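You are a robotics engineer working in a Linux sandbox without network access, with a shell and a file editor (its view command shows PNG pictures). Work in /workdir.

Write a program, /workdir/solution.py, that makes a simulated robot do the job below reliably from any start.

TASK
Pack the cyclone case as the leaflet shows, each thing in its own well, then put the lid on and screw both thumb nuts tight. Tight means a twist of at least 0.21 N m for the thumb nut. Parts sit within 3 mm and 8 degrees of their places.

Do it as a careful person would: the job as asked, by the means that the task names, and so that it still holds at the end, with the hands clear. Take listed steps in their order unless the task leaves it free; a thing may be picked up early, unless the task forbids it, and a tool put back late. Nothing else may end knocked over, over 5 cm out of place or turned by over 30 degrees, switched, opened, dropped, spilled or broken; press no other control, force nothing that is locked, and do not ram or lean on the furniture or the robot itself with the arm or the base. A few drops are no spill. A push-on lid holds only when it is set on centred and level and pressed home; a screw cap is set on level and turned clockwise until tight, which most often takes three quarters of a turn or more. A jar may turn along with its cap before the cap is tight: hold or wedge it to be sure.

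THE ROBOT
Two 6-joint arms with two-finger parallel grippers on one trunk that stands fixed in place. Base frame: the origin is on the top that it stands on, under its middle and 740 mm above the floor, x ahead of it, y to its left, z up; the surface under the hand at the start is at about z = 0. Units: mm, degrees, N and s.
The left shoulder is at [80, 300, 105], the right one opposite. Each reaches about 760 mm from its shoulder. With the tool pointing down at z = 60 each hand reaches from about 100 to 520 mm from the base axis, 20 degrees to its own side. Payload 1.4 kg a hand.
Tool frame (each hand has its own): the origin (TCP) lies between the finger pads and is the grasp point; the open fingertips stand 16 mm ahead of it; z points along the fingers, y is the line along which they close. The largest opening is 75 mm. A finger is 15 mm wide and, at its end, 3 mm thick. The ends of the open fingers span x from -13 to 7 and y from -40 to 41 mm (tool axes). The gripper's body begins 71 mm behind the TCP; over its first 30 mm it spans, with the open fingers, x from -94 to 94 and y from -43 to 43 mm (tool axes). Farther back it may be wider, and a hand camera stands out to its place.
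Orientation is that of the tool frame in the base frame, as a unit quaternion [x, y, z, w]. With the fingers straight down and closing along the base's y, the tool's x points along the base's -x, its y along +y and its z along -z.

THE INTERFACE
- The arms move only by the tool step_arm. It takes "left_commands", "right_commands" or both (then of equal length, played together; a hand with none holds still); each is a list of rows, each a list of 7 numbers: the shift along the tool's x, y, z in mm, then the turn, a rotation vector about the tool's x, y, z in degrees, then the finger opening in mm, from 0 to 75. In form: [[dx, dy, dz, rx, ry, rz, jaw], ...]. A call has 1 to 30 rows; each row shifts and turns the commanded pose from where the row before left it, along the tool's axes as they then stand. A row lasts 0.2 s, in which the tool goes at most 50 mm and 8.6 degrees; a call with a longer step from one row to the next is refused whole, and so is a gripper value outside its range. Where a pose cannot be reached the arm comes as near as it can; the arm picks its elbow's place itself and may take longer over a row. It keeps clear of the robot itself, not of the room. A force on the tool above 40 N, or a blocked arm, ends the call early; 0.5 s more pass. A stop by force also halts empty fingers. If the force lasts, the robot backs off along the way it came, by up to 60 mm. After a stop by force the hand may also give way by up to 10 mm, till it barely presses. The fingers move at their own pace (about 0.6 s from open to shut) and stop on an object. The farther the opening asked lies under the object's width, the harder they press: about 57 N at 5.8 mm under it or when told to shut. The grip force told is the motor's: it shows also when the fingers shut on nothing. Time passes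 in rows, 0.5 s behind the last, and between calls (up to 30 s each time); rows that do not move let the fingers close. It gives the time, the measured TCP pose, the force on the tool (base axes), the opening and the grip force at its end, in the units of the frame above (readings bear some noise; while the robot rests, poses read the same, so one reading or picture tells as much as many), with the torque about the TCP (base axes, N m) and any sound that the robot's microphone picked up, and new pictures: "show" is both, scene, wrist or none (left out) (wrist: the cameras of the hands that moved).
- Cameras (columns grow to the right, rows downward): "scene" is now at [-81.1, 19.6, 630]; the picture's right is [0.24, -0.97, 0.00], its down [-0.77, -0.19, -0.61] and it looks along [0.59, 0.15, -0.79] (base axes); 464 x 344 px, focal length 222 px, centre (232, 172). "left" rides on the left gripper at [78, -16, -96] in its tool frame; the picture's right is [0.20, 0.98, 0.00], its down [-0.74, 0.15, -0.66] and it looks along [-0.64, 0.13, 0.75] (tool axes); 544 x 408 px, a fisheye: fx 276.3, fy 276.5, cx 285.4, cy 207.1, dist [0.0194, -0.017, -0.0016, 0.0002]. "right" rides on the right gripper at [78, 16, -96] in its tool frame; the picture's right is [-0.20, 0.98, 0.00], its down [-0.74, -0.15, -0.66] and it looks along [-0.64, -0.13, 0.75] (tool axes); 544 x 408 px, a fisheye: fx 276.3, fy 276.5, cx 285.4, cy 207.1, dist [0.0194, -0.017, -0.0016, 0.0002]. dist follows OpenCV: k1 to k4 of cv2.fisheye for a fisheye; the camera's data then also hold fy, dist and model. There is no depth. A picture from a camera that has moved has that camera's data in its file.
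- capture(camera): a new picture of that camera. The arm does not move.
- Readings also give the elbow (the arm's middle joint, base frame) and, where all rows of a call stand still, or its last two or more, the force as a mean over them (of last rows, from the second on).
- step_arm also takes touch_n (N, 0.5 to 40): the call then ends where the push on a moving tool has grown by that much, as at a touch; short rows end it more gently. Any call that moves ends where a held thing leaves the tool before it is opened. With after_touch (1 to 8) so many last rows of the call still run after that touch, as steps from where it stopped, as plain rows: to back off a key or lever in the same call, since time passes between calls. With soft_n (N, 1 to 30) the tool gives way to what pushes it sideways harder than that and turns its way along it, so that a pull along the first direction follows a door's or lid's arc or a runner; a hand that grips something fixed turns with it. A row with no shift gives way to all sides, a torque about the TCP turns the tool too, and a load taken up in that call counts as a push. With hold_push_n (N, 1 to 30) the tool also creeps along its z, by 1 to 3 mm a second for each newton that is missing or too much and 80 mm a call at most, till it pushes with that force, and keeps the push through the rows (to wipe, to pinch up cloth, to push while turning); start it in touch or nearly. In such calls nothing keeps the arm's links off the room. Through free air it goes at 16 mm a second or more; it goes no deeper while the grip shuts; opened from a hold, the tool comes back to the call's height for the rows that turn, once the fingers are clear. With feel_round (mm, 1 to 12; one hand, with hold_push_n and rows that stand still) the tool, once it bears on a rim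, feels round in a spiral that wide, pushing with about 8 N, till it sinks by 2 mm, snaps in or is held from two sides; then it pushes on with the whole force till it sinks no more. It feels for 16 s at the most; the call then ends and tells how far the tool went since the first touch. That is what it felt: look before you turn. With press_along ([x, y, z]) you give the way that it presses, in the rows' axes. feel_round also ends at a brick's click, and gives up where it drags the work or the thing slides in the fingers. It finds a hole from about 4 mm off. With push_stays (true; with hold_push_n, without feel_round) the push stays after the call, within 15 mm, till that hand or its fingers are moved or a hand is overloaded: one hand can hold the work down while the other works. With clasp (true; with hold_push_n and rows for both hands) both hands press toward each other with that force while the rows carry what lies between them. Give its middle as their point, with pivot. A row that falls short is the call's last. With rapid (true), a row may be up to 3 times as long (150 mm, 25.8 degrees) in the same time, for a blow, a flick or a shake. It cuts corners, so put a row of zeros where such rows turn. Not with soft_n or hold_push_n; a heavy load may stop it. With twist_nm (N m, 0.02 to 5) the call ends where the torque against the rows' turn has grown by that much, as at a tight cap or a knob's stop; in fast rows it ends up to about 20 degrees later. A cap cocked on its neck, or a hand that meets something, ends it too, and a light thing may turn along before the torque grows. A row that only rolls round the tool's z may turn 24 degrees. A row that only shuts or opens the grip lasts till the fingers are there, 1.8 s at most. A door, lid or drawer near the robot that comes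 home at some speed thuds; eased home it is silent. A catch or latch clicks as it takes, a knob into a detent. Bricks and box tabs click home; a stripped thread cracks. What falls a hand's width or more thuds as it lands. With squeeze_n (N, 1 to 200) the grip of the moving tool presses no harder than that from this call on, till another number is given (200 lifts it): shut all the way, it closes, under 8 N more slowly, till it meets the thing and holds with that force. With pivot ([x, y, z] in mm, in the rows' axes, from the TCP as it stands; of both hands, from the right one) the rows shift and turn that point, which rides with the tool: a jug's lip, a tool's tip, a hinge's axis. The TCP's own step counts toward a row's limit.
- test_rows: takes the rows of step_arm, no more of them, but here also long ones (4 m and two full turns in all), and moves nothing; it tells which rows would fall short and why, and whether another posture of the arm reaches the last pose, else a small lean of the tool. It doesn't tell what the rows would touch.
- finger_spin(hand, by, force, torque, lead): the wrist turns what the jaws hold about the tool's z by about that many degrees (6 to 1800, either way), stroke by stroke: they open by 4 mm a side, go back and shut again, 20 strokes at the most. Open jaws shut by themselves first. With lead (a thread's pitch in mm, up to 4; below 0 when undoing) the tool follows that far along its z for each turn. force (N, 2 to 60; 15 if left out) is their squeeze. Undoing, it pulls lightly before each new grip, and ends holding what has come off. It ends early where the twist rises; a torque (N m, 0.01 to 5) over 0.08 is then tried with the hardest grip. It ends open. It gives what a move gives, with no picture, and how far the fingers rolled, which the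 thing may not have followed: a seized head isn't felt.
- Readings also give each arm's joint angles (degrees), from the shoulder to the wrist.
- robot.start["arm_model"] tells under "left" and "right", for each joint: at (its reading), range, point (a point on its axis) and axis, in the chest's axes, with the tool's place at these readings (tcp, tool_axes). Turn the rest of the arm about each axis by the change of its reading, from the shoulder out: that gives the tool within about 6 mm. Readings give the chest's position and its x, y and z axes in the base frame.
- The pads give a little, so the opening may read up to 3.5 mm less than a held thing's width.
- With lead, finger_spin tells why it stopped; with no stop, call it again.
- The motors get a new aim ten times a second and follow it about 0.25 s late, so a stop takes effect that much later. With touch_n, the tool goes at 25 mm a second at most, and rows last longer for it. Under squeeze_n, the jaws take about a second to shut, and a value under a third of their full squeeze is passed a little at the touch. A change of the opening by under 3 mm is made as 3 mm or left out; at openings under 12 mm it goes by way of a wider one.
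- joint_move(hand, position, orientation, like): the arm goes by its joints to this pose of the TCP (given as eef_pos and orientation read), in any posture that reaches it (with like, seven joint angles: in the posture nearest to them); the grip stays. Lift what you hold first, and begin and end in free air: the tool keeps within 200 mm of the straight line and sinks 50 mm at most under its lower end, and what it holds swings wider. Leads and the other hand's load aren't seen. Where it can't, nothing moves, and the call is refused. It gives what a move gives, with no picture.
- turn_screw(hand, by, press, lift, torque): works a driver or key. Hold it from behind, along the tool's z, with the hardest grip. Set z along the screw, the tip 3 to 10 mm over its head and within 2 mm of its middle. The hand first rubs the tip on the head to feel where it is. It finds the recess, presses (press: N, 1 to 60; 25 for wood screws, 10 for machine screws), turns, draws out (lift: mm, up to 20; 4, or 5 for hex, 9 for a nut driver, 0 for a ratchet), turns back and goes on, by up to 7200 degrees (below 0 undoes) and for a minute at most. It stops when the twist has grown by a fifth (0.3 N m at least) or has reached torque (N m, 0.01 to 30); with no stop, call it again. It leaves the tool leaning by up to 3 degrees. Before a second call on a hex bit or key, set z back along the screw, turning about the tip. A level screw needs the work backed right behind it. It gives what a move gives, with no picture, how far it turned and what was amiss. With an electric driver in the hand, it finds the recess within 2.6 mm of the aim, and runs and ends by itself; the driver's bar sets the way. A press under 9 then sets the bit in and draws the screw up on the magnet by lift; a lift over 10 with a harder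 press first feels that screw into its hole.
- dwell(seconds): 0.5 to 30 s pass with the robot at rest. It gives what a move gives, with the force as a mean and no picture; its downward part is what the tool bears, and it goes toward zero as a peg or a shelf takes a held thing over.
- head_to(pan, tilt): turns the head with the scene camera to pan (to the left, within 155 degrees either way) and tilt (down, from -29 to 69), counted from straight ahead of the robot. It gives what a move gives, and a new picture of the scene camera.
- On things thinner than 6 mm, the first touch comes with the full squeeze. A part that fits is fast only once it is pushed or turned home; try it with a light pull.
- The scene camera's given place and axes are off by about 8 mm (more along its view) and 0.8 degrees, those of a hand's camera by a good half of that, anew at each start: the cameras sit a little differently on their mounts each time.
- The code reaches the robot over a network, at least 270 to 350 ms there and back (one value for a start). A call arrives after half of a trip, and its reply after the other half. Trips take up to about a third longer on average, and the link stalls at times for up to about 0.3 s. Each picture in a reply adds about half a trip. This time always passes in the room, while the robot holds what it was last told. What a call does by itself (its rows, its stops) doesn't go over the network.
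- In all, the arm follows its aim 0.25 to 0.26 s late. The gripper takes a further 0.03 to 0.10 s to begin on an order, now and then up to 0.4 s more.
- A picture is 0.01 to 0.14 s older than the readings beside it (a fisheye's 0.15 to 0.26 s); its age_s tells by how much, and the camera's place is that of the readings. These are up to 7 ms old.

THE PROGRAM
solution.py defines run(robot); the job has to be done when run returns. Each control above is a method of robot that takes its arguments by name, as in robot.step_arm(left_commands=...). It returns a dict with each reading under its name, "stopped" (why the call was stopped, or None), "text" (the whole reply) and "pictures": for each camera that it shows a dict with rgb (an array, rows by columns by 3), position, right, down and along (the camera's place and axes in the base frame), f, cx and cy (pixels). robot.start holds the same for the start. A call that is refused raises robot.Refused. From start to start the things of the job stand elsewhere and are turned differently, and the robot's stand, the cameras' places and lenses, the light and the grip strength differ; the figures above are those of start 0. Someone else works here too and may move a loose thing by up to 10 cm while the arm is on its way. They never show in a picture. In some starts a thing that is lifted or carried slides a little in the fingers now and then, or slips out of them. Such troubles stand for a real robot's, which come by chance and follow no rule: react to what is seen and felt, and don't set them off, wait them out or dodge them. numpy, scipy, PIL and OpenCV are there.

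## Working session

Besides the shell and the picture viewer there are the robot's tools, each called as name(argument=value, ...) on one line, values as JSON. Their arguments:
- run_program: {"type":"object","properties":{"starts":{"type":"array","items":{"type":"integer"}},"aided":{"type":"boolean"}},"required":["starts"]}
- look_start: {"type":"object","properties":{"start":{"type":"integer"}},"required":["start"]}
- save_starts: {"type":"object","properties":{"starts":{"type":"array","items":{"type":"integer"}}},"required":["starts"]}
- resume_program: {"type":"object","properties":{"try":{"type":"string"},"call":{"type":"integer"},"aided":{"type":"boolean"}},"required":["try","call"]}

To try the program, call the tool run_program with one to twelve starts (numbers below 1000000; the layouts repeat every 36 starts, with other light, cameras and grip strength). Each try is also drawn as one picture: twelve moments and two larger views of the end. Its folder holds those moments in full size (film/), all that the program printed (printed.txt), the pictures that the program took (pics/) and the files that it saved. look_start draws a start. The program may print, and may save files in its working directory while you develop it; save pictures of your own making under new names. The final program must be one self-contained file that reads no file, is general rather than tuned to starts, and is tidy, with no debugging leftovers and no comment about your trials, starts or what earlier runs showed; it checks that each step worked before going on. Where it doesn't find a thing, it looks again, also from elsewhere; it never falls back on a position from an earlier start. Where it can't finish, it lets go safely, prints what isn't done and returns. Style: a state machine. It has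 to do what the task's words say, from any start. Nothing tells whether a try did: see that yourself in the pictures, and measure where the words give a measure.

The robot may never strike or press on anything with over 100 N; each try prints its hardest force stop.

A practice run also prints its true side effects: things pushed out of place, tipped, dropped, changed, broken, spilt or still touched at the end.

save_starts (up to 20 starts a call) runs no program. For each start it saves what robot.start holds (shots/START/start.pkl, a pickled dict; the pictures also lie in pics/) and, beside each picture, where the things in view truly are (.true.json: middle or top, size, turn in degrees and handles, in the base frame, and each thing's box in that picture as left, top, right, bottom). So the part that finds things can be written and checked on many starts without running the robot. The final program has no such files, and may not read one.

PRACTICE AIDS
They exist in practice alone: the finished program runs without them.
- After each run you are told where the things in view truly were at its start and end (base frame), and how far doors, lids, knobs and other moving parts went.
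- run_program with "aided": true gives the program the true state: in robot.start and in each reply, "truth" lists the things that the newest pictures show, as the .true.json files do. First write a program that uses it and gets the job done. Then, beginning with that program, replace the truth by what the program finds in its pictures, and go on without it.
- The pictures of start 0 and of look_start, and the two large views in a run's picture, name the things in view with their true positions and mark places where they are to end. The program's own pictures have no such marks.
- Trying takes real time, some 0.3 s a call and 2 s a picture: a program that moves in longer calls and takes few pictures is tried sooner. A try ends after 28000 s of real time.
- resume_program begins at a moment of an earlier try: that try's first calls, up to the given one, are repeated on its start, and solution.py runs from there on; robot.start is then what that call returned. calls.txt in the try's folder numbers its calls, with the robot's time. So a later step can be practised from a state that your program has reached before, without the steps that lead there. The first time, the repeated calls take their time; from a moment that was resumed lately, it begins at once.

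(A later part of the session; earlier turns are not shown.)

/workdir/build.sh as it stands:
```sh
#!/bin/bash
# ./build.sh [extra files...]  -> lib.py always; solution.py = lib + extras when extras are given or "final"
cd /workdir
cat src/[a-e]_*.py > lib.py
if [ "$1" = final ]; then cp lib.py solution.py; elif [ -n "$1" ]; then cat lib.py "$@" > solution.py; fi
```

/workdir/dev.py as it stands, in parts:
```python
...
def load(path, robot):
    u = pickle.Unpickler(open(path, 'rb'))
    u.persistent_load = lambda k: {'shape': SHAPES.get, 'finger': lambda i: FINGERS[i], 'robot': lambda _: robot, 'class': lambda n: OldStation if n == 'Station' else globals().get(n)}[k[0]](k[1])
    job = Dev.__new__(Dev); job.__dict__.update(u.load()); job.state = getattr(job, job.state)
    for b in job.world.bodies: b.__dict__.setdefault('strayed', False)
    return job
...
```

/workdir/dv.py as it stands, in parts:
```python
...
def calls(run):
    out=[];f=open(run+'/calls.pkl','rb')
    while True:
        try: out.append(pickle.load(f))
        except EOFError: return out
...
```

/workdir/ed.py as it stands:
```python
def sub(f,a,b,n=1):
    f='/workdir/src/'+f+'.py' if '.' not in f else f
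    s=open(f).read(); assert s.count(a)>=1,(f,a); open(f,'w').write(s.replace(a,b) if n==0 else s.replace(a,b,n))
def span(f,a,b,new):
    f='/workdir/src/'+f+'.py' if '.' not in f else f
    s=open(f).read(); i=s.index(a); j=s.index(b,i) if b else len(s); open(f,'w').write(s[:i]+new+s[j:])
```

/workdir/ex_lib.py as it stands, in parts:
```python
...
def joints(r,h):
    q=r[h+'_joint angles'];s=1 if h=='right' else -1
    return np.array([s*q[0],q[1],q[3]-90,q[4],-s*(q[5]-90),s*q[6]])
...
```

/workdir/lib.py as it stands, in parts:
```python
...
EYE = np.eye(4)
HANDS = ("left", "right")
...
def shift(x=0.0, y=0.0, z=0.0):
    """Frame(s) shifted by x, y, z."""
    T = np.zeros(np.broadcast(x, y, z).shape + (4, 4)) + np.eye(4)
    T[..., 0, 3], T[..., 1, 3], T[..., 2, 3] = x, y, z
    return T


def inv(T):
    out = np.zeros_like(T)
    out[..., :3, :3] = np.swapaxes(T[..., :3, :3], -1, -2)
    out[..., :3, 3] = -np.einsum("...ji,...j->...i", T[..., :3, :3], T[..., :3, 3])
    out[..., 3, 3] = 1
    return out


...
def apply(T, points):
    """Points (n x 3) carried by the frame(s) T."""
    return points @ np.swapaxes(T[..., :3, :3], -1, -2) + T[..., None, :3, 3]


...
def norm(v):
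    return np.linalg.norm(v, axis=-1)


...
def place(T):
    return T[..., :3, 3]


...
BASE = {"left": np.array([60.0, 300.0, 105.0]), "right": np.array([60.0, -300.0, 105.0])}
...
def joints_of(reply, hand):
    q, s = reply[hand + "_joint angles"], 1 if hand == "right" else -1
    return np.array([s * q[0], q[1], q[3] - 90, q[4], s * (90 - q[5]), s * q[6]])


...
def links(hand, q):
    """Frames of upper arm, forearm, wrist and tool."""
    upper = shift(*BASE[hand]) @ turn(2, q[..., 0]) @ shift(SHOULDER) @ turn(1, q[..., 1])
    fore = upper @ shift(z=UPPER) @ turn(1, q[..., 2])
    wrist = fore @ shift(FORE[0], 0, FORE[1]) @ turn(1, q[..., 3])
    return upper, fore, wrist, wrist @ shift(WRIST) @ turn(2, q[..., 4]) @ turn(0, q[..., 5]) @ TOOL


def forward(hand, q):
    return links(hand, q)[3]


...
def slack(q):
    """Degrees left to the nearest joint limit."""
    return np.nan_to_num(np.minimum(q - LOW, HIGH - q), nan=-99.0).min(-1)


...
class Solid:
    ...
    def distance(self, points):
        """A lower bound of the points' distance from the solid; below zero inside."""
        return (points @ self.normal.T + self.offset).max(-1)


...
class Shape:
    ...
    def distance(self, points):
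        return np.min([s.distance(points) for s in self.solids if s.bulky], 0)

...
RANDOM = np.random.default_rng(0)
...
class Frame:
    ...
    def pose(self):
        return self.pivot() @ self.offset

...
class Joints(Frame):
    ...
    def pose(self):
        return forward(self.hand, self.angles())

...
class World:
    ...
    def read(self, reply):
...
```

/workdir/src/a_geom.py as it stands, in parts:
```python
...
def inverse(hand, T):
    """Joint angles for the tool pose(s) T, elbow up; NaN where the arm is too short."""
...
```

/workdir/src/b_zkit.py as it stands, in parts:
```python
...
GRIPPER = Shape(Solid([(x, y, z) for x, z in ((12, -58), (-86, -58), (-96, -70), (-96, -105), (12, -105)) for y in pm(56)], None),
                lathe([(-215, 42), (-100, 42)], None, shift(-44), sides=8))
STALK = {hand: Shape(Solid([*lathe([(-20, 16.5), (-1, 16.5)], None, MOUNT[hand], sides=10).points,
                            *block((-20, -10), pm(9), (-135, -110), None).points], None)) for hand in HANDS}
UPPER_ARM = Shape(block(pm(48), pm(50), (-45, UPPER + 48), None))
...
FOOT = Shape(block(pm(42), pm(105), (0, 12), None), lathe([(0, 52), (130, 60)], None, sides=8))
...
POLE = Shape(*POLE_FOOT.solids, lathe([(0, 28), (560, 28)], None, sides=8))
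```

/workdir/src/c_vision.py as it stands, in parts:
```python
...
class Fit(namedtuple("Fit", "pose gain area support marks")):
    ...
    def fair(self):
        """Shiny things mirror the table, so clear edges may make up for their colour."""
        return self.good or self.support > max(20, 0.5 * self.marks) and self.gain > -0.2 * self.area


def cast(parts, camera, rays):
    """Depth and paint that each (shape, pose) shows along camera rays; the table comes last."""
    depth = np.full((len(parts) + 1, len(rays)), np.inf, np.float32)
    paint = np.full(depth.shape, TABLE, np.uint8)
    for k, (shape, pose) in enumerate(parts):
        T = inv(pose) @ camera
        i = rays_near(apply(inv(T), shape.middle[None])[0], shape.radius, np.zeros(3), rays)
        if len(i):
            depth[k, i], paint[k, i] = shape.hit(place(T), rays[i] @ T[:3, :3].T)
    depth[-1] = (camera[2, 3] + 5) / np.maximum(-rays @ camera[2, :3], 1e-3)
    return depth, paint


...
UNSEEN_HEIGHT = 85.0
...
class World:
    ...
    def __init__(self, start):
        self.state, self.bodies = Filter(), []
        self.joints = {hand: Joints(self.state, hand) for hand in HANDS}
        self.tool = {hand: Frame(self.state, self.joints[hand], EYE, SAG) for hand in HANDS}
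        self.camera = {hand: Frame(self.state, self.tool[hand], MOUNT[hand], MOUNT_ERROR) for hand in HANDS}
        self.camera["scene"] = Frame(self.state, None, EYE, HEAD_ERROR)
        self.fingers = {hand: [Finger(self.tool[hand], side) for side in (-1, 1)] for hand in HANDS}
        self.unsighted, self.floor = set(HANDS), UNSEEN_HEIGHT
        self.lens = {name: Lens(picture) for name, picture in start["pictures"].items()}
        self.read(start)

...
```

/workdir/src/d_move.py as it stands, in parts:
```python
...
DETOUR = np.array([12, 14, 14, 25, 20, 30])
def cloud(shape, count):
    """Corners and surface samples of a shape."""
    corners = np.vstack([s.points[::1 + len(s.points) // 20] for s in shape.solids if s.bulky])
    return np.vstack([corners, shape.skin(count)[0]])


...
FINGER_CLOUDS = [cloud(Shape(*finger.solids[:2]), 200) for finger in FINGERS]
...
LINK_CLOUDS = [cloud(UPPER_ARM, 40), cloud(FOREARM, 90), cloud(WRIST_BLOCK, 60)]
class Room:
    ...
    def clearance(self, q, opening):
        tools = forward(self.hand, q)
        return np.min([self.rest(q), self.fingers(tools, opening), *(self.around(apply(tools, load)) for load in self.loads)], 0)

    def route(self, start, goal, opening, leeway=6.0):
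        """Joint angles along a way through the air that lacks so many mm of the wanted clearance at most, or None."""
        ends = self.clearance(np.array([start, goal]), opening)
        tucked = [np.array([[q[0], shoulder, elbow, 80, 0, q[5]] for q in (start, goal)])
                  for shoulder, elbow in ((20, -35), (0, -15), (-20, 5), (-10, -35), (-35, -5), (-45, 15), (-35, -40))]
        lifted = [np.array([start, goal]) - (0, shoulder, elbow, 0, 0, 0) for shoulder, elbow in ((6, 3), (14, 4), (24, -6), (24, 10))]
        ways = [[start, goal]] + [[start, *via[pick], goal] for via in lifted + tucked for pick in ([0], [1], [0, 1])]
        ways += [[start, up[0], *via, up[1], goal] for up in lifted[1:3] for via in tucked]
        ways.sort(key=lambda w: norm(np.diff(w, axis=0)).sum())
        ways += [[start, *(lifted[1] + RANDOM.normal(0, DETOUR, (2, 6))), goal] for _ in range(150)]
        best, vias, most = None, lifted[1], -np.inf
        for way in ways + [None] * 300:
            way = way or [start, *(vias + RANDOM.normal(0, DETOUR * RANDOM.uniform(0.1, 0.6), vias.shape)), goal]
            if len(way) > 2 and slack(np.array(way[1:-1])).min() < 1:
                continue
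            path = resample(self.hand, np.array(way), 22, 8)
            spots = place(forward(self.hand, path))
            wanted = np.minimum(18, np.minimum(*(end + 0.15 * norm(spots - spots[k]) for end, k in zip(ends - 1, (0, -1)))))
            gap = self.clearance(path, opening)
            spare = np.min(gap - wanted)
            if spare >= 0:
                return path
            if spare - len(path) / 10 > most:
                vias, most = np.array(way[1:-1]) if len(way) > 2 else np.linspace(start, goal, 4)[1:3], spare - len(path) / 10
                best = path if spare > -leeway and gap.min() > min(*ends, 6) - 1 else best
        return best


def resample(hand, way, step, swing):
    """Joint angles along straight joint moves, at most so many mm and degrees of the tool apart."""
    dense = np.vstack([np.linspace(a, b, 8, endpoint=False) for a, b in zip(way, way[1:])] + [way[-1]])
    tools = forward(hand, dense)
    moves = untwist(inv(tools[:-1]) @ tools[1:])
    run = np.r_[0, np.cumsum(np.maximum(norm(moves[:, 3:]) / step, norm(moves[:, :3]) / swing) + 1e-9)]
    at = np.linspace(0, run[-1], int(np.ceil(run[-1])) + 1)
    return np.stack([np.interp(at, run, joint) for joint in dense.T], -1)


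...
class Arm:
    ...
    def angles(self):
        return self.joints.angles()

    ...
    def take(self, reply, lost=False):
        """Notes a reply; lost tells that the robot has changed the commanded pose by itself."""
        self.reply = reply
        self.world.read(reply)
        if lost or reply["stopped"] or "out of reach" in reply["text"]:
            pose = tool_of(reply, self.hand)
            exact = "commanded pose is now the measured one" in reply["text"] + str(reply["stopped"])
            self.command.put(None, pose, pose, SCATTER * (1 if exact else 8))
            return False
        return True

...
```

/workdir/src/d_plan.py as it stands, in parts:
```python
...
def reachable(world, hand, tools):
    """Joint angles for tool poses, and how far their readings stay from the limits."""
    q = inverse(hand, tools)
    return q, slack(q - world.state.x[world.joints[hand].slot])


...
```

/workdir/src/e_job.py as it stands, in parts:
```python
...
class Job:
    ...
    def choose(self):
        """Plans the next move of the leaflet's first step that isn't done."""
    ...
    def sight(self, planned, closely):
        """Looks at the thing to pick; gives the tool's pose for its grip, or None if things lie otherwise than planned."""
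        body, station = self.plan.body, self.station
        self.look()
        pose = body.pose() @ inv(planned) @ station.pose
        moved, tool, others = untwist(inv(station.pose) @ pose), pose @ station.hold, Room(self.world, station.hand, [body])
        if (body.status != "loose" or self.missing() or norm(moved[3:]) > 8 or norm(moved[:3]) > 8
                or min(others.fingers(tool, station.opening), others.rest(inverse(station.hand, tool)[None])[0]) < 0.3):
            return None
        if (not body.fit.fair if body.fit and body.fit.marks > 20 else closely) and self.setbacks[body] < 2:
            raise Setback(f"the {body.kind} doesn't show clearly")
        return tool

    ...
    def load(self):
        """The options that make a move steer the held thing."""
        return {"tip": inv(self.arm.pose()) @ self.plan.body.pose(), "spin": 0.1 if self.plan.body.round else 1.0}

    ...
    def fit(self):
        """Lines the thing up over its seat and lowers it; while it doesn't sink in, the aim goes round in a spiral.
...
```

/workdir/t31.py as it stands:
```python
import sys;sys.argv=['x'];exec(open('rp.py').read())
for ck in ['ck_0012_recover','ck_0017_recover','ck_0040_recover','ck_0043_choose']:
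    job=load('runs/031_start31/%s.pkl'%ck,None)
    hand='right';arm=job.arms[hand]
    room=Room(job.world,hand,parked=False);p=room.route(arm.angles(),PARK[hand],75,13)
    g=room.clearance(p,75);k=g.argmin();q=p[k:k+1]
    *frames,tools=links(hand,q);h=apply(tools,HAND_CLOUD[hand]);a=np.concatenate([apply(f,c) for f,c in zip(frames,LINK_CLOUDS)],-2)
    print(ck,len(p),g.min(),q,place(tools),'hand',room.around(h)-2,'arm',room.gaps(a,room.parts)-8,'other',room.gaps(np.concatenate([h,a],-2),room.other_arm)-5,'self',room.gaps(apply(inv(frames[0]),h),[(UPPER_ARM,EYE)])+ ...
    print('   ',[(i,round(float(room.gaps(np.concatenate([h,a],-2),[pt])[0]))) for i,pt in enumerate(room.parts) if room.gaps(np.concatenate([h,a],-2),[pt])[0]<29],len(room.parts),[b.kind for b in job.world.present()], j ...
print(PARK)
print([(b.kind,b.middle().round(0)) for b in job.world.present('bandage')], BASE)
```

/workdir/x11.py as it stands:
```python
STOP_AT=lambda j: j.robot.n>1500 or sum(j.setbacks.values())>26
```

```bash
cd /workdir && python - <<'E'
from ed import *
span('src/d_move.py','        best, vias, most = None','def resample(','''        best, vias, least = None, lifted[1], np.inf
        for way in ways + [None] * 300:
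            way = way or [start, *(vias + RANDOM.normal(0, DETOUR * RANDOM.uniform(0.1, 0.6), vias.shape)), goal]
            if len(way) > 2 and slack(np.array(way[1:-1])).min() < 1:
                continue
            path = resample(self.hand, np.array(way), 22, 8)
            spots = place(forward(self.hand, path))
            wanted = np.minimum(18, np.minimum(*(end + 0.15 * norm(spots - spots[k]) for end, k in zip(ends - 1, (0, -1)))))
            gap = self.clearance(path, opening)
            lack = np.maximum(wanted - gap, 0)
            if not lack.any():
                return path
            cost = lack.max() + np.sum(lack + 1) / 10
            if cost < least:
                vias, least = np.array(way[1:-1]) if len(way) > 2 else np.linspace(start, goal, 4)[1:3], cost
                best = path if lack.max() < leeway and gap.min() > min(*ends, 6) - 1 else best
        return best


''')
E
./build.sh; python t31.py | grep ^ck; cat > tbody.py <<'E'
import sys;sys.argv=['x'];exec(open('rp.py').read())
import re
for run in sorted(glob.glob('runs/02[5-9]_start*')+glob.glob('runs/03*_start*')):
    try: C=dv.calls(run)
    except Exception as e: continue
    for i,(n,k,r) in enumerate(C):
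        if "would meet" in r.get('text',''):
            l=[l for l in r['text'].split('\n') if 'would meet' in l][0]
            hand='left' if 'left_commands' in k else 'right'
            q=joints_of(r,hand)[None];*fr,tools=links(hand,q)
            parts={'grip':apply(tools,cloud(GRIPPER,400)),'stalk':apply(tools,cloud(STALK[hand],200)),'fing':np.concatenate([apply(tools@shift(y=s*r[hand+'_width']/2),c) for c,s in zip(FINGER_CLOUDS,(-1,1))],-2),'fore':apply(fr[1],LINK_CLOUDS[1]),'wrist':apply(fr[2],LINK_CLOUDS[2])}
            obs={'pole':(POLE,EYE),'foot':(FOOT,shift(*BASE[hand][:2])),'upper':(UPPER_ARM,fr[0][0])}
            out=[]
            for a,p in parts.items():
                for b,(s,T) in obs.items():
                    d=s.distance(apply(inv(T),p[0])).min()
                    if d<70 and not(a=='fore' and b=='upper'): out.append('%s-%s %.0f'%(a,b,d))
            print(run[5:],i,hand,place(tools[0]).round(0),q[0].round(0),re.findall(r'would meet[^;]*',l)[0][11:],out)
E
python tbody.py | cut -c1-260 | head -50; sed -n 112,130p src/b_zkit.py
```

```text
ck_0012_recover 28 11.9040334646878 [[37.32  6.38  2.06 80.54 22.99 53.44]] [[222.04 -53.86 177.  ]] hand [28.] arm [11.9] other [25.] self [40.] fingers [30.]
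ck_0017_recover 31 11.406679443041291 [[ 37.22  -2.38   1.35  70.43  -3.97 105.2 ]] [[319.42 -64.22 209.89]] hand [28.] arm [11.41] other [25.] self [40.] fingers [30.]
ck_0040_recover 30 11.06003112979252 [[ 42.31 -11.71  23.99  56.32   5.05  11.29]] [[ 240.74 -104.06  131.82]] hand [28.] arm [11.06] other [25.] self [40.] fingers [27.38]
ck_0043_choose 30 10.578680606185792 [[38.   -1.48 -2.55 74.8  10.38  3.15]] [[268.6  -95.95 207.55]] hand [28.] arm [10.58] other [25.] self [40.] fingers [30.]
031_start25 59 right [  61. -160.   63.] [ 89. -33.  51.  62. -11.  46.] the robot's body ['grip-foot 20', 'grip-upper 9', 'stalk-foot 37', 'stalk-upper 21', 'fing-foot 30', 'fing-upper 10', 'wrist-pole 45', 'wrist-foot 61']
031_start25 60 right [  61. -160.   63.] [ 89. -33.  51.  62. -11.  46.] the robot's body ['grip-foot 20', 'grip-upper 9', 'stalk-foot 37', 'stalk-upper 21', 'fing-foot 30', 'fing-upper 10', 'wrist-pole 45', 'wrist-foot 61']
031_start25 61 right [  61. -160.   63.] [ 89. -33.  51.  62. -11.  46.] the robot's body ['grip-foot 20', 'grip-upper 9', 'stalk-foot 37', 'stalk-upper 21', 'fing-foot 30', 'fing-upper 10', 'wrist-pole 45', 'wrist-foot 61']
031_start25 132 right [  65. -165.   76.] [ 75. -32.  48.  72.  25. -77.] the robot's body ['grip-pole 61', 'grip-foot 14', 'grip-upper 8', 'stalk-foot 45', 'stalk-upper 21', 'fing-foot 20', 'fing-upper 8']
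031_start25 133 right [  65. -165.   76.] [ 75. -32.  48.  72.  25. -77.] the robot's body ['grip-pole 61', 'grip-foot 14', 'grip-upper 8', 'stalk-foot 45', 'stalk-upper 21', 'fing-foot 20', 'fing-upper 8']
031_start25 134 right [  65. -165.   76.] [ 75. -32.  48.  72.  25. -77.] the robot's body ['grip-pole 61', 'grip-foot 14', 'grip-upper 8', 'stalk-foot 45', 'stalk-upper 21', 'fing-foot 20', 'fing-upper 8']
031_start25 145 right [  67. -166.   76.] [  69.  -23.   45.   81.   28. -106.] the robot's body ['grip-foot 22', 'grip-upper 21', 'stalk-foot 66', 'stalk-upper 57', 'fing-foot 25', 'fing-upper 12']
031_start25 146 right [  67. -166.   76.] [  69.  -23.   45.   81.   28. -106.] the robot's body ['grip-foot 22', 'grip-upper 21', 'stalk-foot 66', 'stalk-upper 57', 'fing-foot 25', 'fing-upper 12']
031_start25 147 right [  67. -166.   76.] [  69.  -23.   45.   81.   28. -106.] the robot's body ['grip-foot 22', 'grip-upper 21', 'stalk-foot 66', 'stalk-upper 57', 'fing-foot 25', 'fing-upper 12']
031_start26 406 left [136.  63.  73.] [-81. -41.  65.  17.  17. -11.] the robot's body ['grip-pole 53', 'grip-foot 61', 'grip-upper 64', 'stalk-foot 43', 'stalk-upper 24', 'fing-pole 59', 'wrist-pole 50', 'wrist-foot 61', 'wrist-upper 66']
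031_start26 408 left [137.  62.  66.] [-81. -41.  67.  13.  17. -12.] the robot's body ['grip-pole 47', 'grip-foot 51', 'grip-upper 56', 'stalk-foot 33', 'stalk-upper 28', 'fing-pole 59', 'fore-foot 59', 'wrist-pole 52', 'wrist-foot 50', 'wrist-upper 55']
031_start26 409 left [137.  62.  66.] [-81. -41.  67.  13.  17. -12.] the robot's body ['grip-pole 47', 'grip-foot 51', 'grip-upper 56', 'stalk-foot 33', 'stalk-upper 28', 'fing-pole 59', 'fore-foot 59', 'wrist-pole 52', 'wrist-foot 50', 'wrist-upper 55']
                 block((-85, 10), (-2 * side, 29 * side), (-75, -51.9), None))


FINGERS = [finger(side) for side in (-1, 1)]
MOUNT = {hand: np.array([[0.2028 * s, -0.7385, -0.6431, 78.2], [0.9792, 0.153 * s, 0.1332 * s, -15.8 * s],
                         [0, -0.6567, 0.7541, -96.1], [0, 0, 0, 1]]) for hand, s in zip(HANDS, (1, -1))}
GRIPPER = Shape(Solid([(x, y, z) for x, z in ((12, -58), (-86, -58), (-96, -70), (-96, -105), (12, -105)) for y in pm(56)], None),
                lathe([(-215, 42), (-100, 42)], None, shift(-44), sides=8))
STALK = {hand: Shape(Solid([*lathe([(-20, 16.5), (-1, 16.5)], None, MOUNT[hand], sides=10).points,
                            *block((-20, -10), pm(9), (-135, -110), None).points], None)) for hand in HANDS}
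UPPER_ARM = Shape(block(pm(48), pm(50), (-45, UPPER + 48), None))
FOREARM = Shape(Solid([(x, y, z) for x, zs in ((-48, (-48, 85)), (60, (-10, 100)), (290, (15, 105)))
                       for y in pm(50) for z in zs], None))
WRIST_BLOCK = Shape(block((-42, 112), pm(48), (-40, 82), None))
FOOT = Shape(block(pm(42), pm(105), (0, 12), None), lathe([(0, 52), (130, 60)], None, sides=8))
POLE_FOOT = Shape(lathe([(0, 55), (45, 55)], None, sides=12))
POLE = Shape(*POLE_FOOT.solids, lathe([(0, 28), (560, 28)], None, sides=8))
```

```bash
cd /workdir && cat > tbody2.py <<'E'
import sys;sys.argv=['x'];exec(open('rp.py').read())
G=cloud(GRIPPER,400);S={h:cloud(STALK[h],200) for h in HANDS}
rows=[]
for run in sorted(glob.glob('runs/02[5-9]_start*')+glob.glob('runs/03*_start*')):
    try: C=dv.calls(run)
    except Exception as e: continue
    for hand in HANDS:
        I=[i for i,(n,k,r) in enumerate(C) if hand+'_commands' in k]
        if not I: continue
        q=np.array([joints_of(C[i][2],hand) for i in I]);w=np.array([C[i][2][hand+'_width'] for i in I]);*fr,tools=links(hand,q)
        P=[apply(tools,G),apply(tools,S[hand]),np.concatenate([apply(tools@shift(y=s*w/2),c) for c,s in zip(FINGER_CLOUDS,(-1,1))],-2)]
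        d=np.array([UPPER_ARM.distance(apply(inv(fr[0]),p).reshape(-1,3)).reshape(len(I),-1).min(1) for p in P]).T
        f=np.array([FOOT.solids[1].distance((p-BASE[hand]*(1,1,0)).reshape(-1,3)).reshape(len(I),-1).min(1) for p in P]).T
        for i,dd,ff,qq,T in zip(I,d,f,q,tools):
            if dd.min()<32 or ff.min()<32: rows.append((run[5:],i,hand,dd.round(0),ff.round(0),qq.round(0),place(T).round(0),'MEET' if 'would meet' in C[i][2]['text'] else ''))
last=None
for r in rows:
    if last and r[0]==last[0] and abs(r[3]-last[3]).max()<3: continue
    last=r;print(*r)
E
python tbody2.py | cut -c1-170 | head -70
```

```text
025_start10 304 left [100.  31. 102.] [113.  43. 119.] [-57.  -6.  36.  60.  -2. -12.] [151. 131.  57.] 
025_start10 306 left [ 98.  27. 104.] [115.  45. 121.] [-57.  -3.  41.  52.  -2. -12.] [151. 130.  27.] 
025_start10 42 right [ 28. 122.  44.] [ 53. 126.  47.] [-14. -37.  38.  84.  24. 106.] [ 217. -229.  164.] 
025_start10 44 right [73. 13. 56.] [ 74. 104.  63.] [ 29. -19.  25.  85.   4. -16.] [ 180. -233.  147.] 
025_start10 674 right [63. 14. 64.] [67. 30. 83.] [ 31. -18.  46.  54.  -5.  24.] [ 209. -204.   50.] 
025_start10 676 right [56.  9. 61.] [69. 32. 84.] [ 31. -15.  51.  46.  -5.  24.] [ 210. -204.   20.] 
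025_start10 677 right [55.  8. 64.] [68. 31. 82.] [ 31. -15.  52.  46.  -4.  24.] [ 208. -204.   19.] 
025_start3 44 left [ 24. 111.  36.] [ 41. 118.  48.] [ 49. -33.  40.  86. -33. -92.] [235. 309. 166.] 
025_start3 48 left [ 44. 107.  22.] [ 71. 118.  29.] [ 13. -43.  35.  85.  -2. -84.] [192. 278. 158.] 
025_start3 50 left [37. 46. 17.] [71. 92. 17.] [-31. -35.  32.  85.   4. -50.] [148. 223. 149.] 
025_start3 323 left [38. 97. 31.] [ 39. 124.  41.] [-86. -31.  37.  86. -29. -65.] [-48. 182. 169.] 
025_start3 13 right [48. 46. 31.] [ 79. 123.  32.] [-18. -32.  29.  85.  11.  37.] [ 190. -283.  165.] 
025_start3 34 right [56. 26. 41.] [ 73. 107.  37.] [ 23. -22.  27.  85.  -4. -39.] [ 200. -282.  149.] 
025_start3 68 right [75. 14. 58.] [ 78. 108.  58.] [  8. -18.  24.  85.   5. -16.] [ 198. -278.  150.] 
025_start3 183 right [109.  29.  98.] [ 95. 109.  98.] [  4. -10.  19.  84.   0.  -0.] [ 231. -286.  150.] 
025_start3 185 right [106.  28.  96.] [ 94. 110.  98.] [ -1. -11.  19.  84.   0.  -4.] [ 231. -305.  152.] 
025_start3 187 right [93. 15. 84.] [ 97.  44. 103.] [ -1. -10.  33.  69.   0.  -4.] [ 231. -306.   85.] 
025_start3 189 right [88.  8. 80.] [ 98.  19. 104.] [-1. -9. 39. 62.  0. -4.] [ 230. -306.   56.] 
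025_start3 191 right [105.  28.  96.] [ 94. 109.  99.] [ -1. -11.  19.  84.   0.  -4.] [ 230. -306.  150.] 
025_start3 222 right [91. 19. 88.] [106.  28. 110.] [10. -7. 38. 61.  0.  9.] [ 234. -262.   56.] 
025_start3 224 right [88. 14. 88.] [107.  28. 111.] [10. -5. 43. 54.  0.  9.] [ 233. -262.   25.] 
025_start3 226 right [99. 31. 95.] [101.  79. 105.] [ 10. -10.  25.  77.   0.   9.] [ 232. -262.  119.] 
025_start5 184 left [96. 26. 87.] [ 76. 105.  82.] [-31. -19.  25.  79. -24.  -2.] [162. 160. 159.] 
025_start5 26 right [51. 34. 38.] [ 78. 102.  32.] [-21. -27.  29.  85.  -2.  34.] [ 182. -326.  151.] 
025_start5 27 right [23. 15. 12.] [23. 38. 28.] [-22. -28.  44.  72.  -2.  32.] [ 179. -329.   86.] 
025_start5 78 right [23. 52. 19.] [18. 62. 23.] [ 68. -32.  44.  70. -10.  63.] [ 104. -164.   90.] 
025_start5 80 right [ 6. 42.  8.] [17. 60. 24.] [ 68. -32.  51.  63. -10.  63.] [ 103. -164.   59.] 
025_start5 81 right [ 6. 42. 17.] [17. 61. 36.] [ 68. -31.  52.  63.  -9.  63.] [ 103. -164.   57.] 
025_start8 259 left [64. 18. 53.] [ 51. 100.  47.] [-73. -18.  30.  80.  22.  22.] [177. 184. 144.] 
025_start9 123 right [97. 24. 88.] [84. 96. 66.] [ 14. -35.  27.  76.  14.   2.] [ 196. -225.  179.] 
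025_start9 124 right [48. 15. 61.] [47. 25. 65.] [ 42. -40.  46.  60.  48. -58.] [ 115. -116.  139.] 
025_start9 126 right [ 8. 17. 25.] [33. 39. 71.] [ 41. -36.  62.  43.  51. -64.] [ 118. -113.   59.] 
025_start9 127 right [ 5. 21. 29.] [34. 40. 72.] [ 41. -35.  65.  40.  51. -64.] [ 118. -113.   49.] 
025_start9 129 right [52. 27. 62.] [50. 35. 64.] [ 40. -37.  44.  64.  52. -65.] [ 119. -113.  144.] 
025_start9 143 right [33. 68. 11.] [ 56. 126.  24.] [ 41. -32.  34.  86.  14.  54.] [  93. -173.  154.] 
025_start9 145 right [79. 19. 65.] [112. 111.  52.] [ 68. -40.  23.  84.   5. -19.] [ 105. -187.  196.] 
025_start9 146 right [28. 65.  6.] [ 53. 111.  19.] [ 88. -42.  38.  86. -10. -76.] [ 136. -200.  148.] 
025_start9 148 right [79. 21. 67.] [113. 112.  53.] [ 69. -39.  23.  84.   6. -22.] [ 104. -184.  197.] 
025_start9 149 right [35. 72. 14.] [ 55. 125.  26.] [ 41. -31.  33.  86.  14.  55.] [  94. -170.  153.] 
025_start9 151 right [79. 19. 66.] [114. 111.  52.] [ 67. -40.  23.  84.   6. -19.] [ 105. -187.  196.] 
025_start9 152 right [28. 66.  5.] [ 55. 112.  19.] [ 87. -43.  38.  87. -10. -76.] [ 136. -202.  150.] 
026_start10 27 left [ 98.  30. 101.] [112.  42. 118.] [-57.  -6.  36.  60.  -2. -12.] [151. 133.  56.] 
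026_start10 30 left [ 97.  26. 102.] [114.  44. 120.] [-57.  -4.  41.  53.  -2. -13.] [151. 132.  27.] 
026_start10 31 left [ 97.  26. 105.] [113.  44. 120.] [-57.  -4.  41.  53.  -2. -13.] [151. 132.  27.] 
029_start11 324 left [15. 40. 29.] [29. 65. 71.] [  8. -42.  59.  55. -48.  96.] [241. 231.  83.] 
029_start11 325 left [15. 39. 14.] [28. 64. 55.] [  8. -42.  59.  54. -48.  96.] [241. 230.  85.] 
029_start11 376 right [ 28. 105.  46.] [36. 85. 68.] [ 25. -25.  48.  68.  35.  84.] [ 138. -119.  117.] 
029_start11 378 right [16. 81. 28.] [42. 91. 72.] [ 26. -18.  60.  50.  35.  85.] [ 135. -117.   51.] 
029_start11 381 right [17. 74. 28.] [43. 92. 74.] [ 26. -13.  64.  41.  34.  84.] [ 135. -118.   22.] 
029_start11 382 right [17. 74. 36.] [42. 91. 84.] [ 26. -13.  65.  41.  34.  85.] [ 135. -118.   21.] 
029_start11 383 right [ 27. 105.  55.] [36. 85. 77.] [ 26. -25.  48.  69.  34.  84.] [ 134. -119.  115.] 
029_start12 59 right [76. 22. 62.] [ 62. 117.  60.] [ 57. -20.  26.  83.  22.   8.] [  81. -146.  159.] 
029_start13 598 right [19. 34. 29.] [48. 62. 75.] [ 34. -24.  61.  45.  60. -80.] [ 127. -106.   55.] 
029_start13 599 right [18. 38. 30.] [49. 64. 77.] [ 34. -23.  62.  42.  60. -80.] [ 127. -104.   45.] 
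029_start15 379 left [21. 48. 49.] [46. 51. 91.] [-77. -51.  66.  28. -27. -58.] [ -1.  80. 110.] 
029_start15 477 left [90. 12. 81.] [ 92.  64. 104.] [ 17. -10.  34.  72. -44.   8.] [245. 243. 125.] 
029_start15 448 right [26. 24. 70.] [ 48.  48. 105.] [ 41. -52.  66.  25.  20.  36.] [ 170. -100.   95.] 
029_start15 464 right [46. 29. 45.] [44. 76. 61.] [ 11. -20.  42.  68.  45.  20.] [ 172. -149.  133.] 
029_start16 475 right [17. 98. 37.] [26. 94. 54.] [ 20. -22.  47.  83.  58.  70.] [ 114. -108.  184.] 
029_start16 477 right [ 4. 69. 34.] [30. 76. 61.] [ 19. -13.  60.  61.  59.  71.] [ 117. -106.  108.] 
029_start16 478 right [ 7. 68. 36.] [33. 79. 64.] [20. -9. 62. 56. 60. 71.] [ 119. -104.   95.] 
029_start16 480 right [ 21. 102.  37.] [28. 95. 55.] [ 20. -21.  46.  82.  60.  71.] [ 120. -104.  189.] 
029_start17 190 left [50. 10. 39.] [46. 58. 56.] [-40. -36.  43.  65. -27. -13.] [114. 144. 127.] 
029_start17 313 left [32. 62. 70.] [49. 65. 96.] [-100.  -51.   66.   25.   -8.  -68.] [-43.  79. 104.] 
029_start17 360 left [43. 13. 41.] [46. 26. 61.] [-92. -28.  44.  65.  44. -46.] [147. 148. 110.] 
029_start17 362 left [27. 88. 21.] [ 28. 113.  31.] [ 10. -32.  40.  86. -30. -64.] [177. 201. 159.] 
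029_start17 49 right [ 33. 104.  24.] [ 63. 112.  30.] [  35.  -44.   37.   86.   -3. -101.] [ 196. -268.  154.] 
029_start17 306 right [31. 13.  4.] [69. 87. 10.] [ 28. -40.  34.  86.  -2.  27.] [ 134. -247.  146.] 
029_start19 189 right [61. 18. 46.] [70. 84. 51.] [ 46. -17.  26.  86.  19. -38.] [ 136. -180.  141.] 
029_start20 548 right [24. 96. 46.] [49. 96. 74.] [  81.  -23.   55.   52.    0. -105.] [ 132. -119.   30.] 
```

```bash
cd /workdir && python - <<'E'
from ed import *
span('src/c_vision.py','        """Shiny things mirror the table, so clear','def cast(','''        """Shiny things mirror the table and pale ones have faint edges, so one clear sign may make up for the other."""
        return (self.good or self.support > max(20, 0.5 * self.marks) and self.gain > -0.2 * self.area
                or self.support > max(12, 0.25 * self.marks) and self.gain > 2.2 * self.area)


''')
sub('src/e_job.py','''        if (not body.fit.fair if body.fit and body.fit.marks > 20 else closely) and self.setbacks[body] < 2:
''','''        in_view = body.fit and body.fit.marks > 20
        if not body.fit.fair and self.setbacks[body] < 2 if in_view else closely and not self.setbacks[body]:
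''')
sub('src/c_vision.py','''        self.unsighted, self.floor = set(HANDS), UNSEEN_HEIGHT
''','''        self.unsighted, self.floor = set(HANDS), UNSEEN_HEIGHT
        self.barred = {hand: [] for hand in HANDS}
''')
sub('src/d_move.py','''        self.world.read(reply)
        if lost or''','''        self.world.read(reply)
        if "would meet the robot's body" in reply["text"]:
            self.world.barred[self.hand].append(self.angles())
        if lost or''')
sub('src/d_plan.py','''    """Joint angles for tool poses, and how far their readings stay from the limits."""
    q = inverse(hand, tools)
    return q, slack(q - world.state.x[world.joints[hand].slot])
''','''    """Joint angles for tool poses, and how far they stay from the limits and from where the robot has balked."""
    q = inverse(hand, tools)
    spare = slack(q - world.state.x[world.joints[hand].slot])
    return q, np.min([spare, *(norm(q - barred) - 20 for barred in world.barred[hand])], 0)
''')
sub('dev.py',"    for b in job.world.bodies: b.__dict__","    job.world.__dict__.setdefault('barred', {h: [] for h in HANDS})\n    for b in job.world.bodies: b.__dict__")
E
sed -n 95,162p src/a_geom.py
```

```text
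def place(T):
    return T[..., :3, 3]


# ---------------------------------------------------------------- arm kinematics
# Joints: yaw, shoulder, elbow, wrist pitch, wrist yaw, roll; all zero with the forearm level.

BASE = {"left": np.array([60.0, 300.0, 105.0]), "right": np.array([60.0, -300.0, 105.0])}
SHOULDER, UPPER, FORE, WRIST = 20.0, 264.0, (245.0, 60.0), 74.0
TOOL = turn(1, 90) @ shift(44.0, 0, 166.35)
LOW = np.array([-108.0, -60.0, -70.0, -88.0, -88.0, -118.0])
HIGH = np.array([108.0, 118.0, 85.0, 88.0, 88.0, 118.0])
PARK = {"left": np.array([70.0, -20, 5, 80, 0, 0]), "right": np.array([-70.0, -20, 5, 80, 0, 0])}


def joints_of(reply, hand):
    q, s = reply[hand + "_joint angles"], 1 if hand == "right" else -1
    return np.array([s * q[0], q[1], q[3] - 90, q[4], s * (90 - q[5]), s * q[6]])


def tool_of(reply, hand):
    T = shift(*reply[hand + "_eef_pos"])
    T[:3, :3] = Rotation.from_quat(reply[hand + "_orientation"]).as_matrix()
    return T


def links(hand, q):
    """Frames of upper arm, forearm, wrist and tool."""
    upper = shift(*BASE[hand]) @ turn(2, q[..., 0]) @ shift(SHOULDER) @ turn(1, q[..., 1])
    fore = upper @ shift(z=UPPER) @ turn(1, q[..., 2])
    wrist = fore @ shift(FORE[0], 0, FORE[1]) @ turn(1, q[..., 3])
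    return upper, fore, wrist, wrist @ shift(WRIST) @ turn(2, q[..., 4]) @ turn(0, q[..., 5]) @ TOOL


def forward(hand, q):
    return links(hand, q)[3]


def inverse(hand, T):
    """Joint angles for the tool pose(s) T, elbow up; NaN where the arm is too short."""
    flange = shift(*-BASE[hand]) @ T @ inv(TOOL)
    yaw = heading(place(flange))
    flange = turn(2, -yaw) @ flange
    side = np.degrees(np.arcsin(np.clip(flange[..., 1, 0], -1, 1)))
    pitch = np.degrees(np.arctan2(-flange[..., 2, 0], flange[..., 0, 0]))
    rest = turn(2, -side) @ turn(1, -pitch) @ flange
    roll = np.degrees(np.arctan2(rest[..., 2, 1], rest[..., 1, 1]))
    out = flange[..., 0, 3] - WRIST * np.cos(np.radians(pitch)) - SHOULDER
    up = flange[..., 2, 3] + WRIST * np.sin(np.radians(pitch))
    fore = np.hypot(*FORE)
    cos = (out ** 2 + up ** 2 - UPPER ** 2 - fore ** 2) / (2 * UPPER * fore)
    bend = np.arccos(np.where(abs(cos) <= 1, cos, np.nan))
    shoulder = np.degrees(np.arctan2(out, up) - np.arctan2(fore * np.sin(bend), UPPER + fore * np.cos(bend)))
    elbow = np.degrees(bend - np.arctan2(*FORE))
    return np.stack([yaw, shoulder, elbow, pitch - shoulder - elbow, side, roll], -1)


def slopes(hand, q, tip=EYE):
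    """The pose of a frame that rides on the tool, and its twist for a degree of each joint."""
    poses = forward(hand, q + np.vstack([np.zeros(6), np.eye(6) * 0.01])) @ tip
    return poses[0], untwist(inv(poses[0]) @ poses[1:]).T / 0.01


def slack(q):
    """Degrees left to the nearest joint limit."""
    return np.nan_to_num(np.minimum(q - LOW, HIGH - q), nan=-99.0).min(-1)
```

```bash
cd /workdir && python - <<'E'
from ed import *
sub('src/e_job.py','''        in_view = body.fit and body.fit.marks > 20
        if not body.fit.fair and self.setbacks[body] < 2 if in_view else closely and not self.setbacks[body]:
''','''        in_view = body.fit is not None and body.fit.marks > 20
        unclear = not body.fit.fair if in_view else closely
        if unclear and self.setbacks[body] < (2 if in_view else 1):
''')
E
./build.sh spy.py dev.py x11.py && cat > tq.py <<'E'
import sys;sys.argv=['x'];exec(open('rp.py').read())
job=load(sorted(glob.glob('runs/031_start25/ck_0051_choose*'))[0],None)
for i in range(4):
    job.choose();p=job.plan;q=inverse(p.pick.hand,p.pick.pose@p.pick.hold);print(p.body.kind,p.cost,p.pick.hand,q.round(0),p.seat)
    job.world.barred[p.pick.hand].append(q)
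E
python tq.py
```

```text
battery 7.465129749987767 right [ 90. -32.  53.  59. -10.  42.] Seat(kind='battery', x=20, y=71, z=12.0, mouth=40.0)
battery 7.466682275881819 right [ 90. -30.  51.  64. -14.  73.] Seat(kind='battery', x=20, y=71, z=12.0, mouth=40.0)
battery 7.466778182438915 right [ 88. -32.  52.  60.  11. -47.] Seat(kind='battery', x=20, y=71, z=12.0, mouth=40.0)
battery 7.468003376484262 right [ 46. -25.  49.  55. -10.  39.] Seat(kind='battery', x=20, y=71, z=12.0, mouth=40.0)
```

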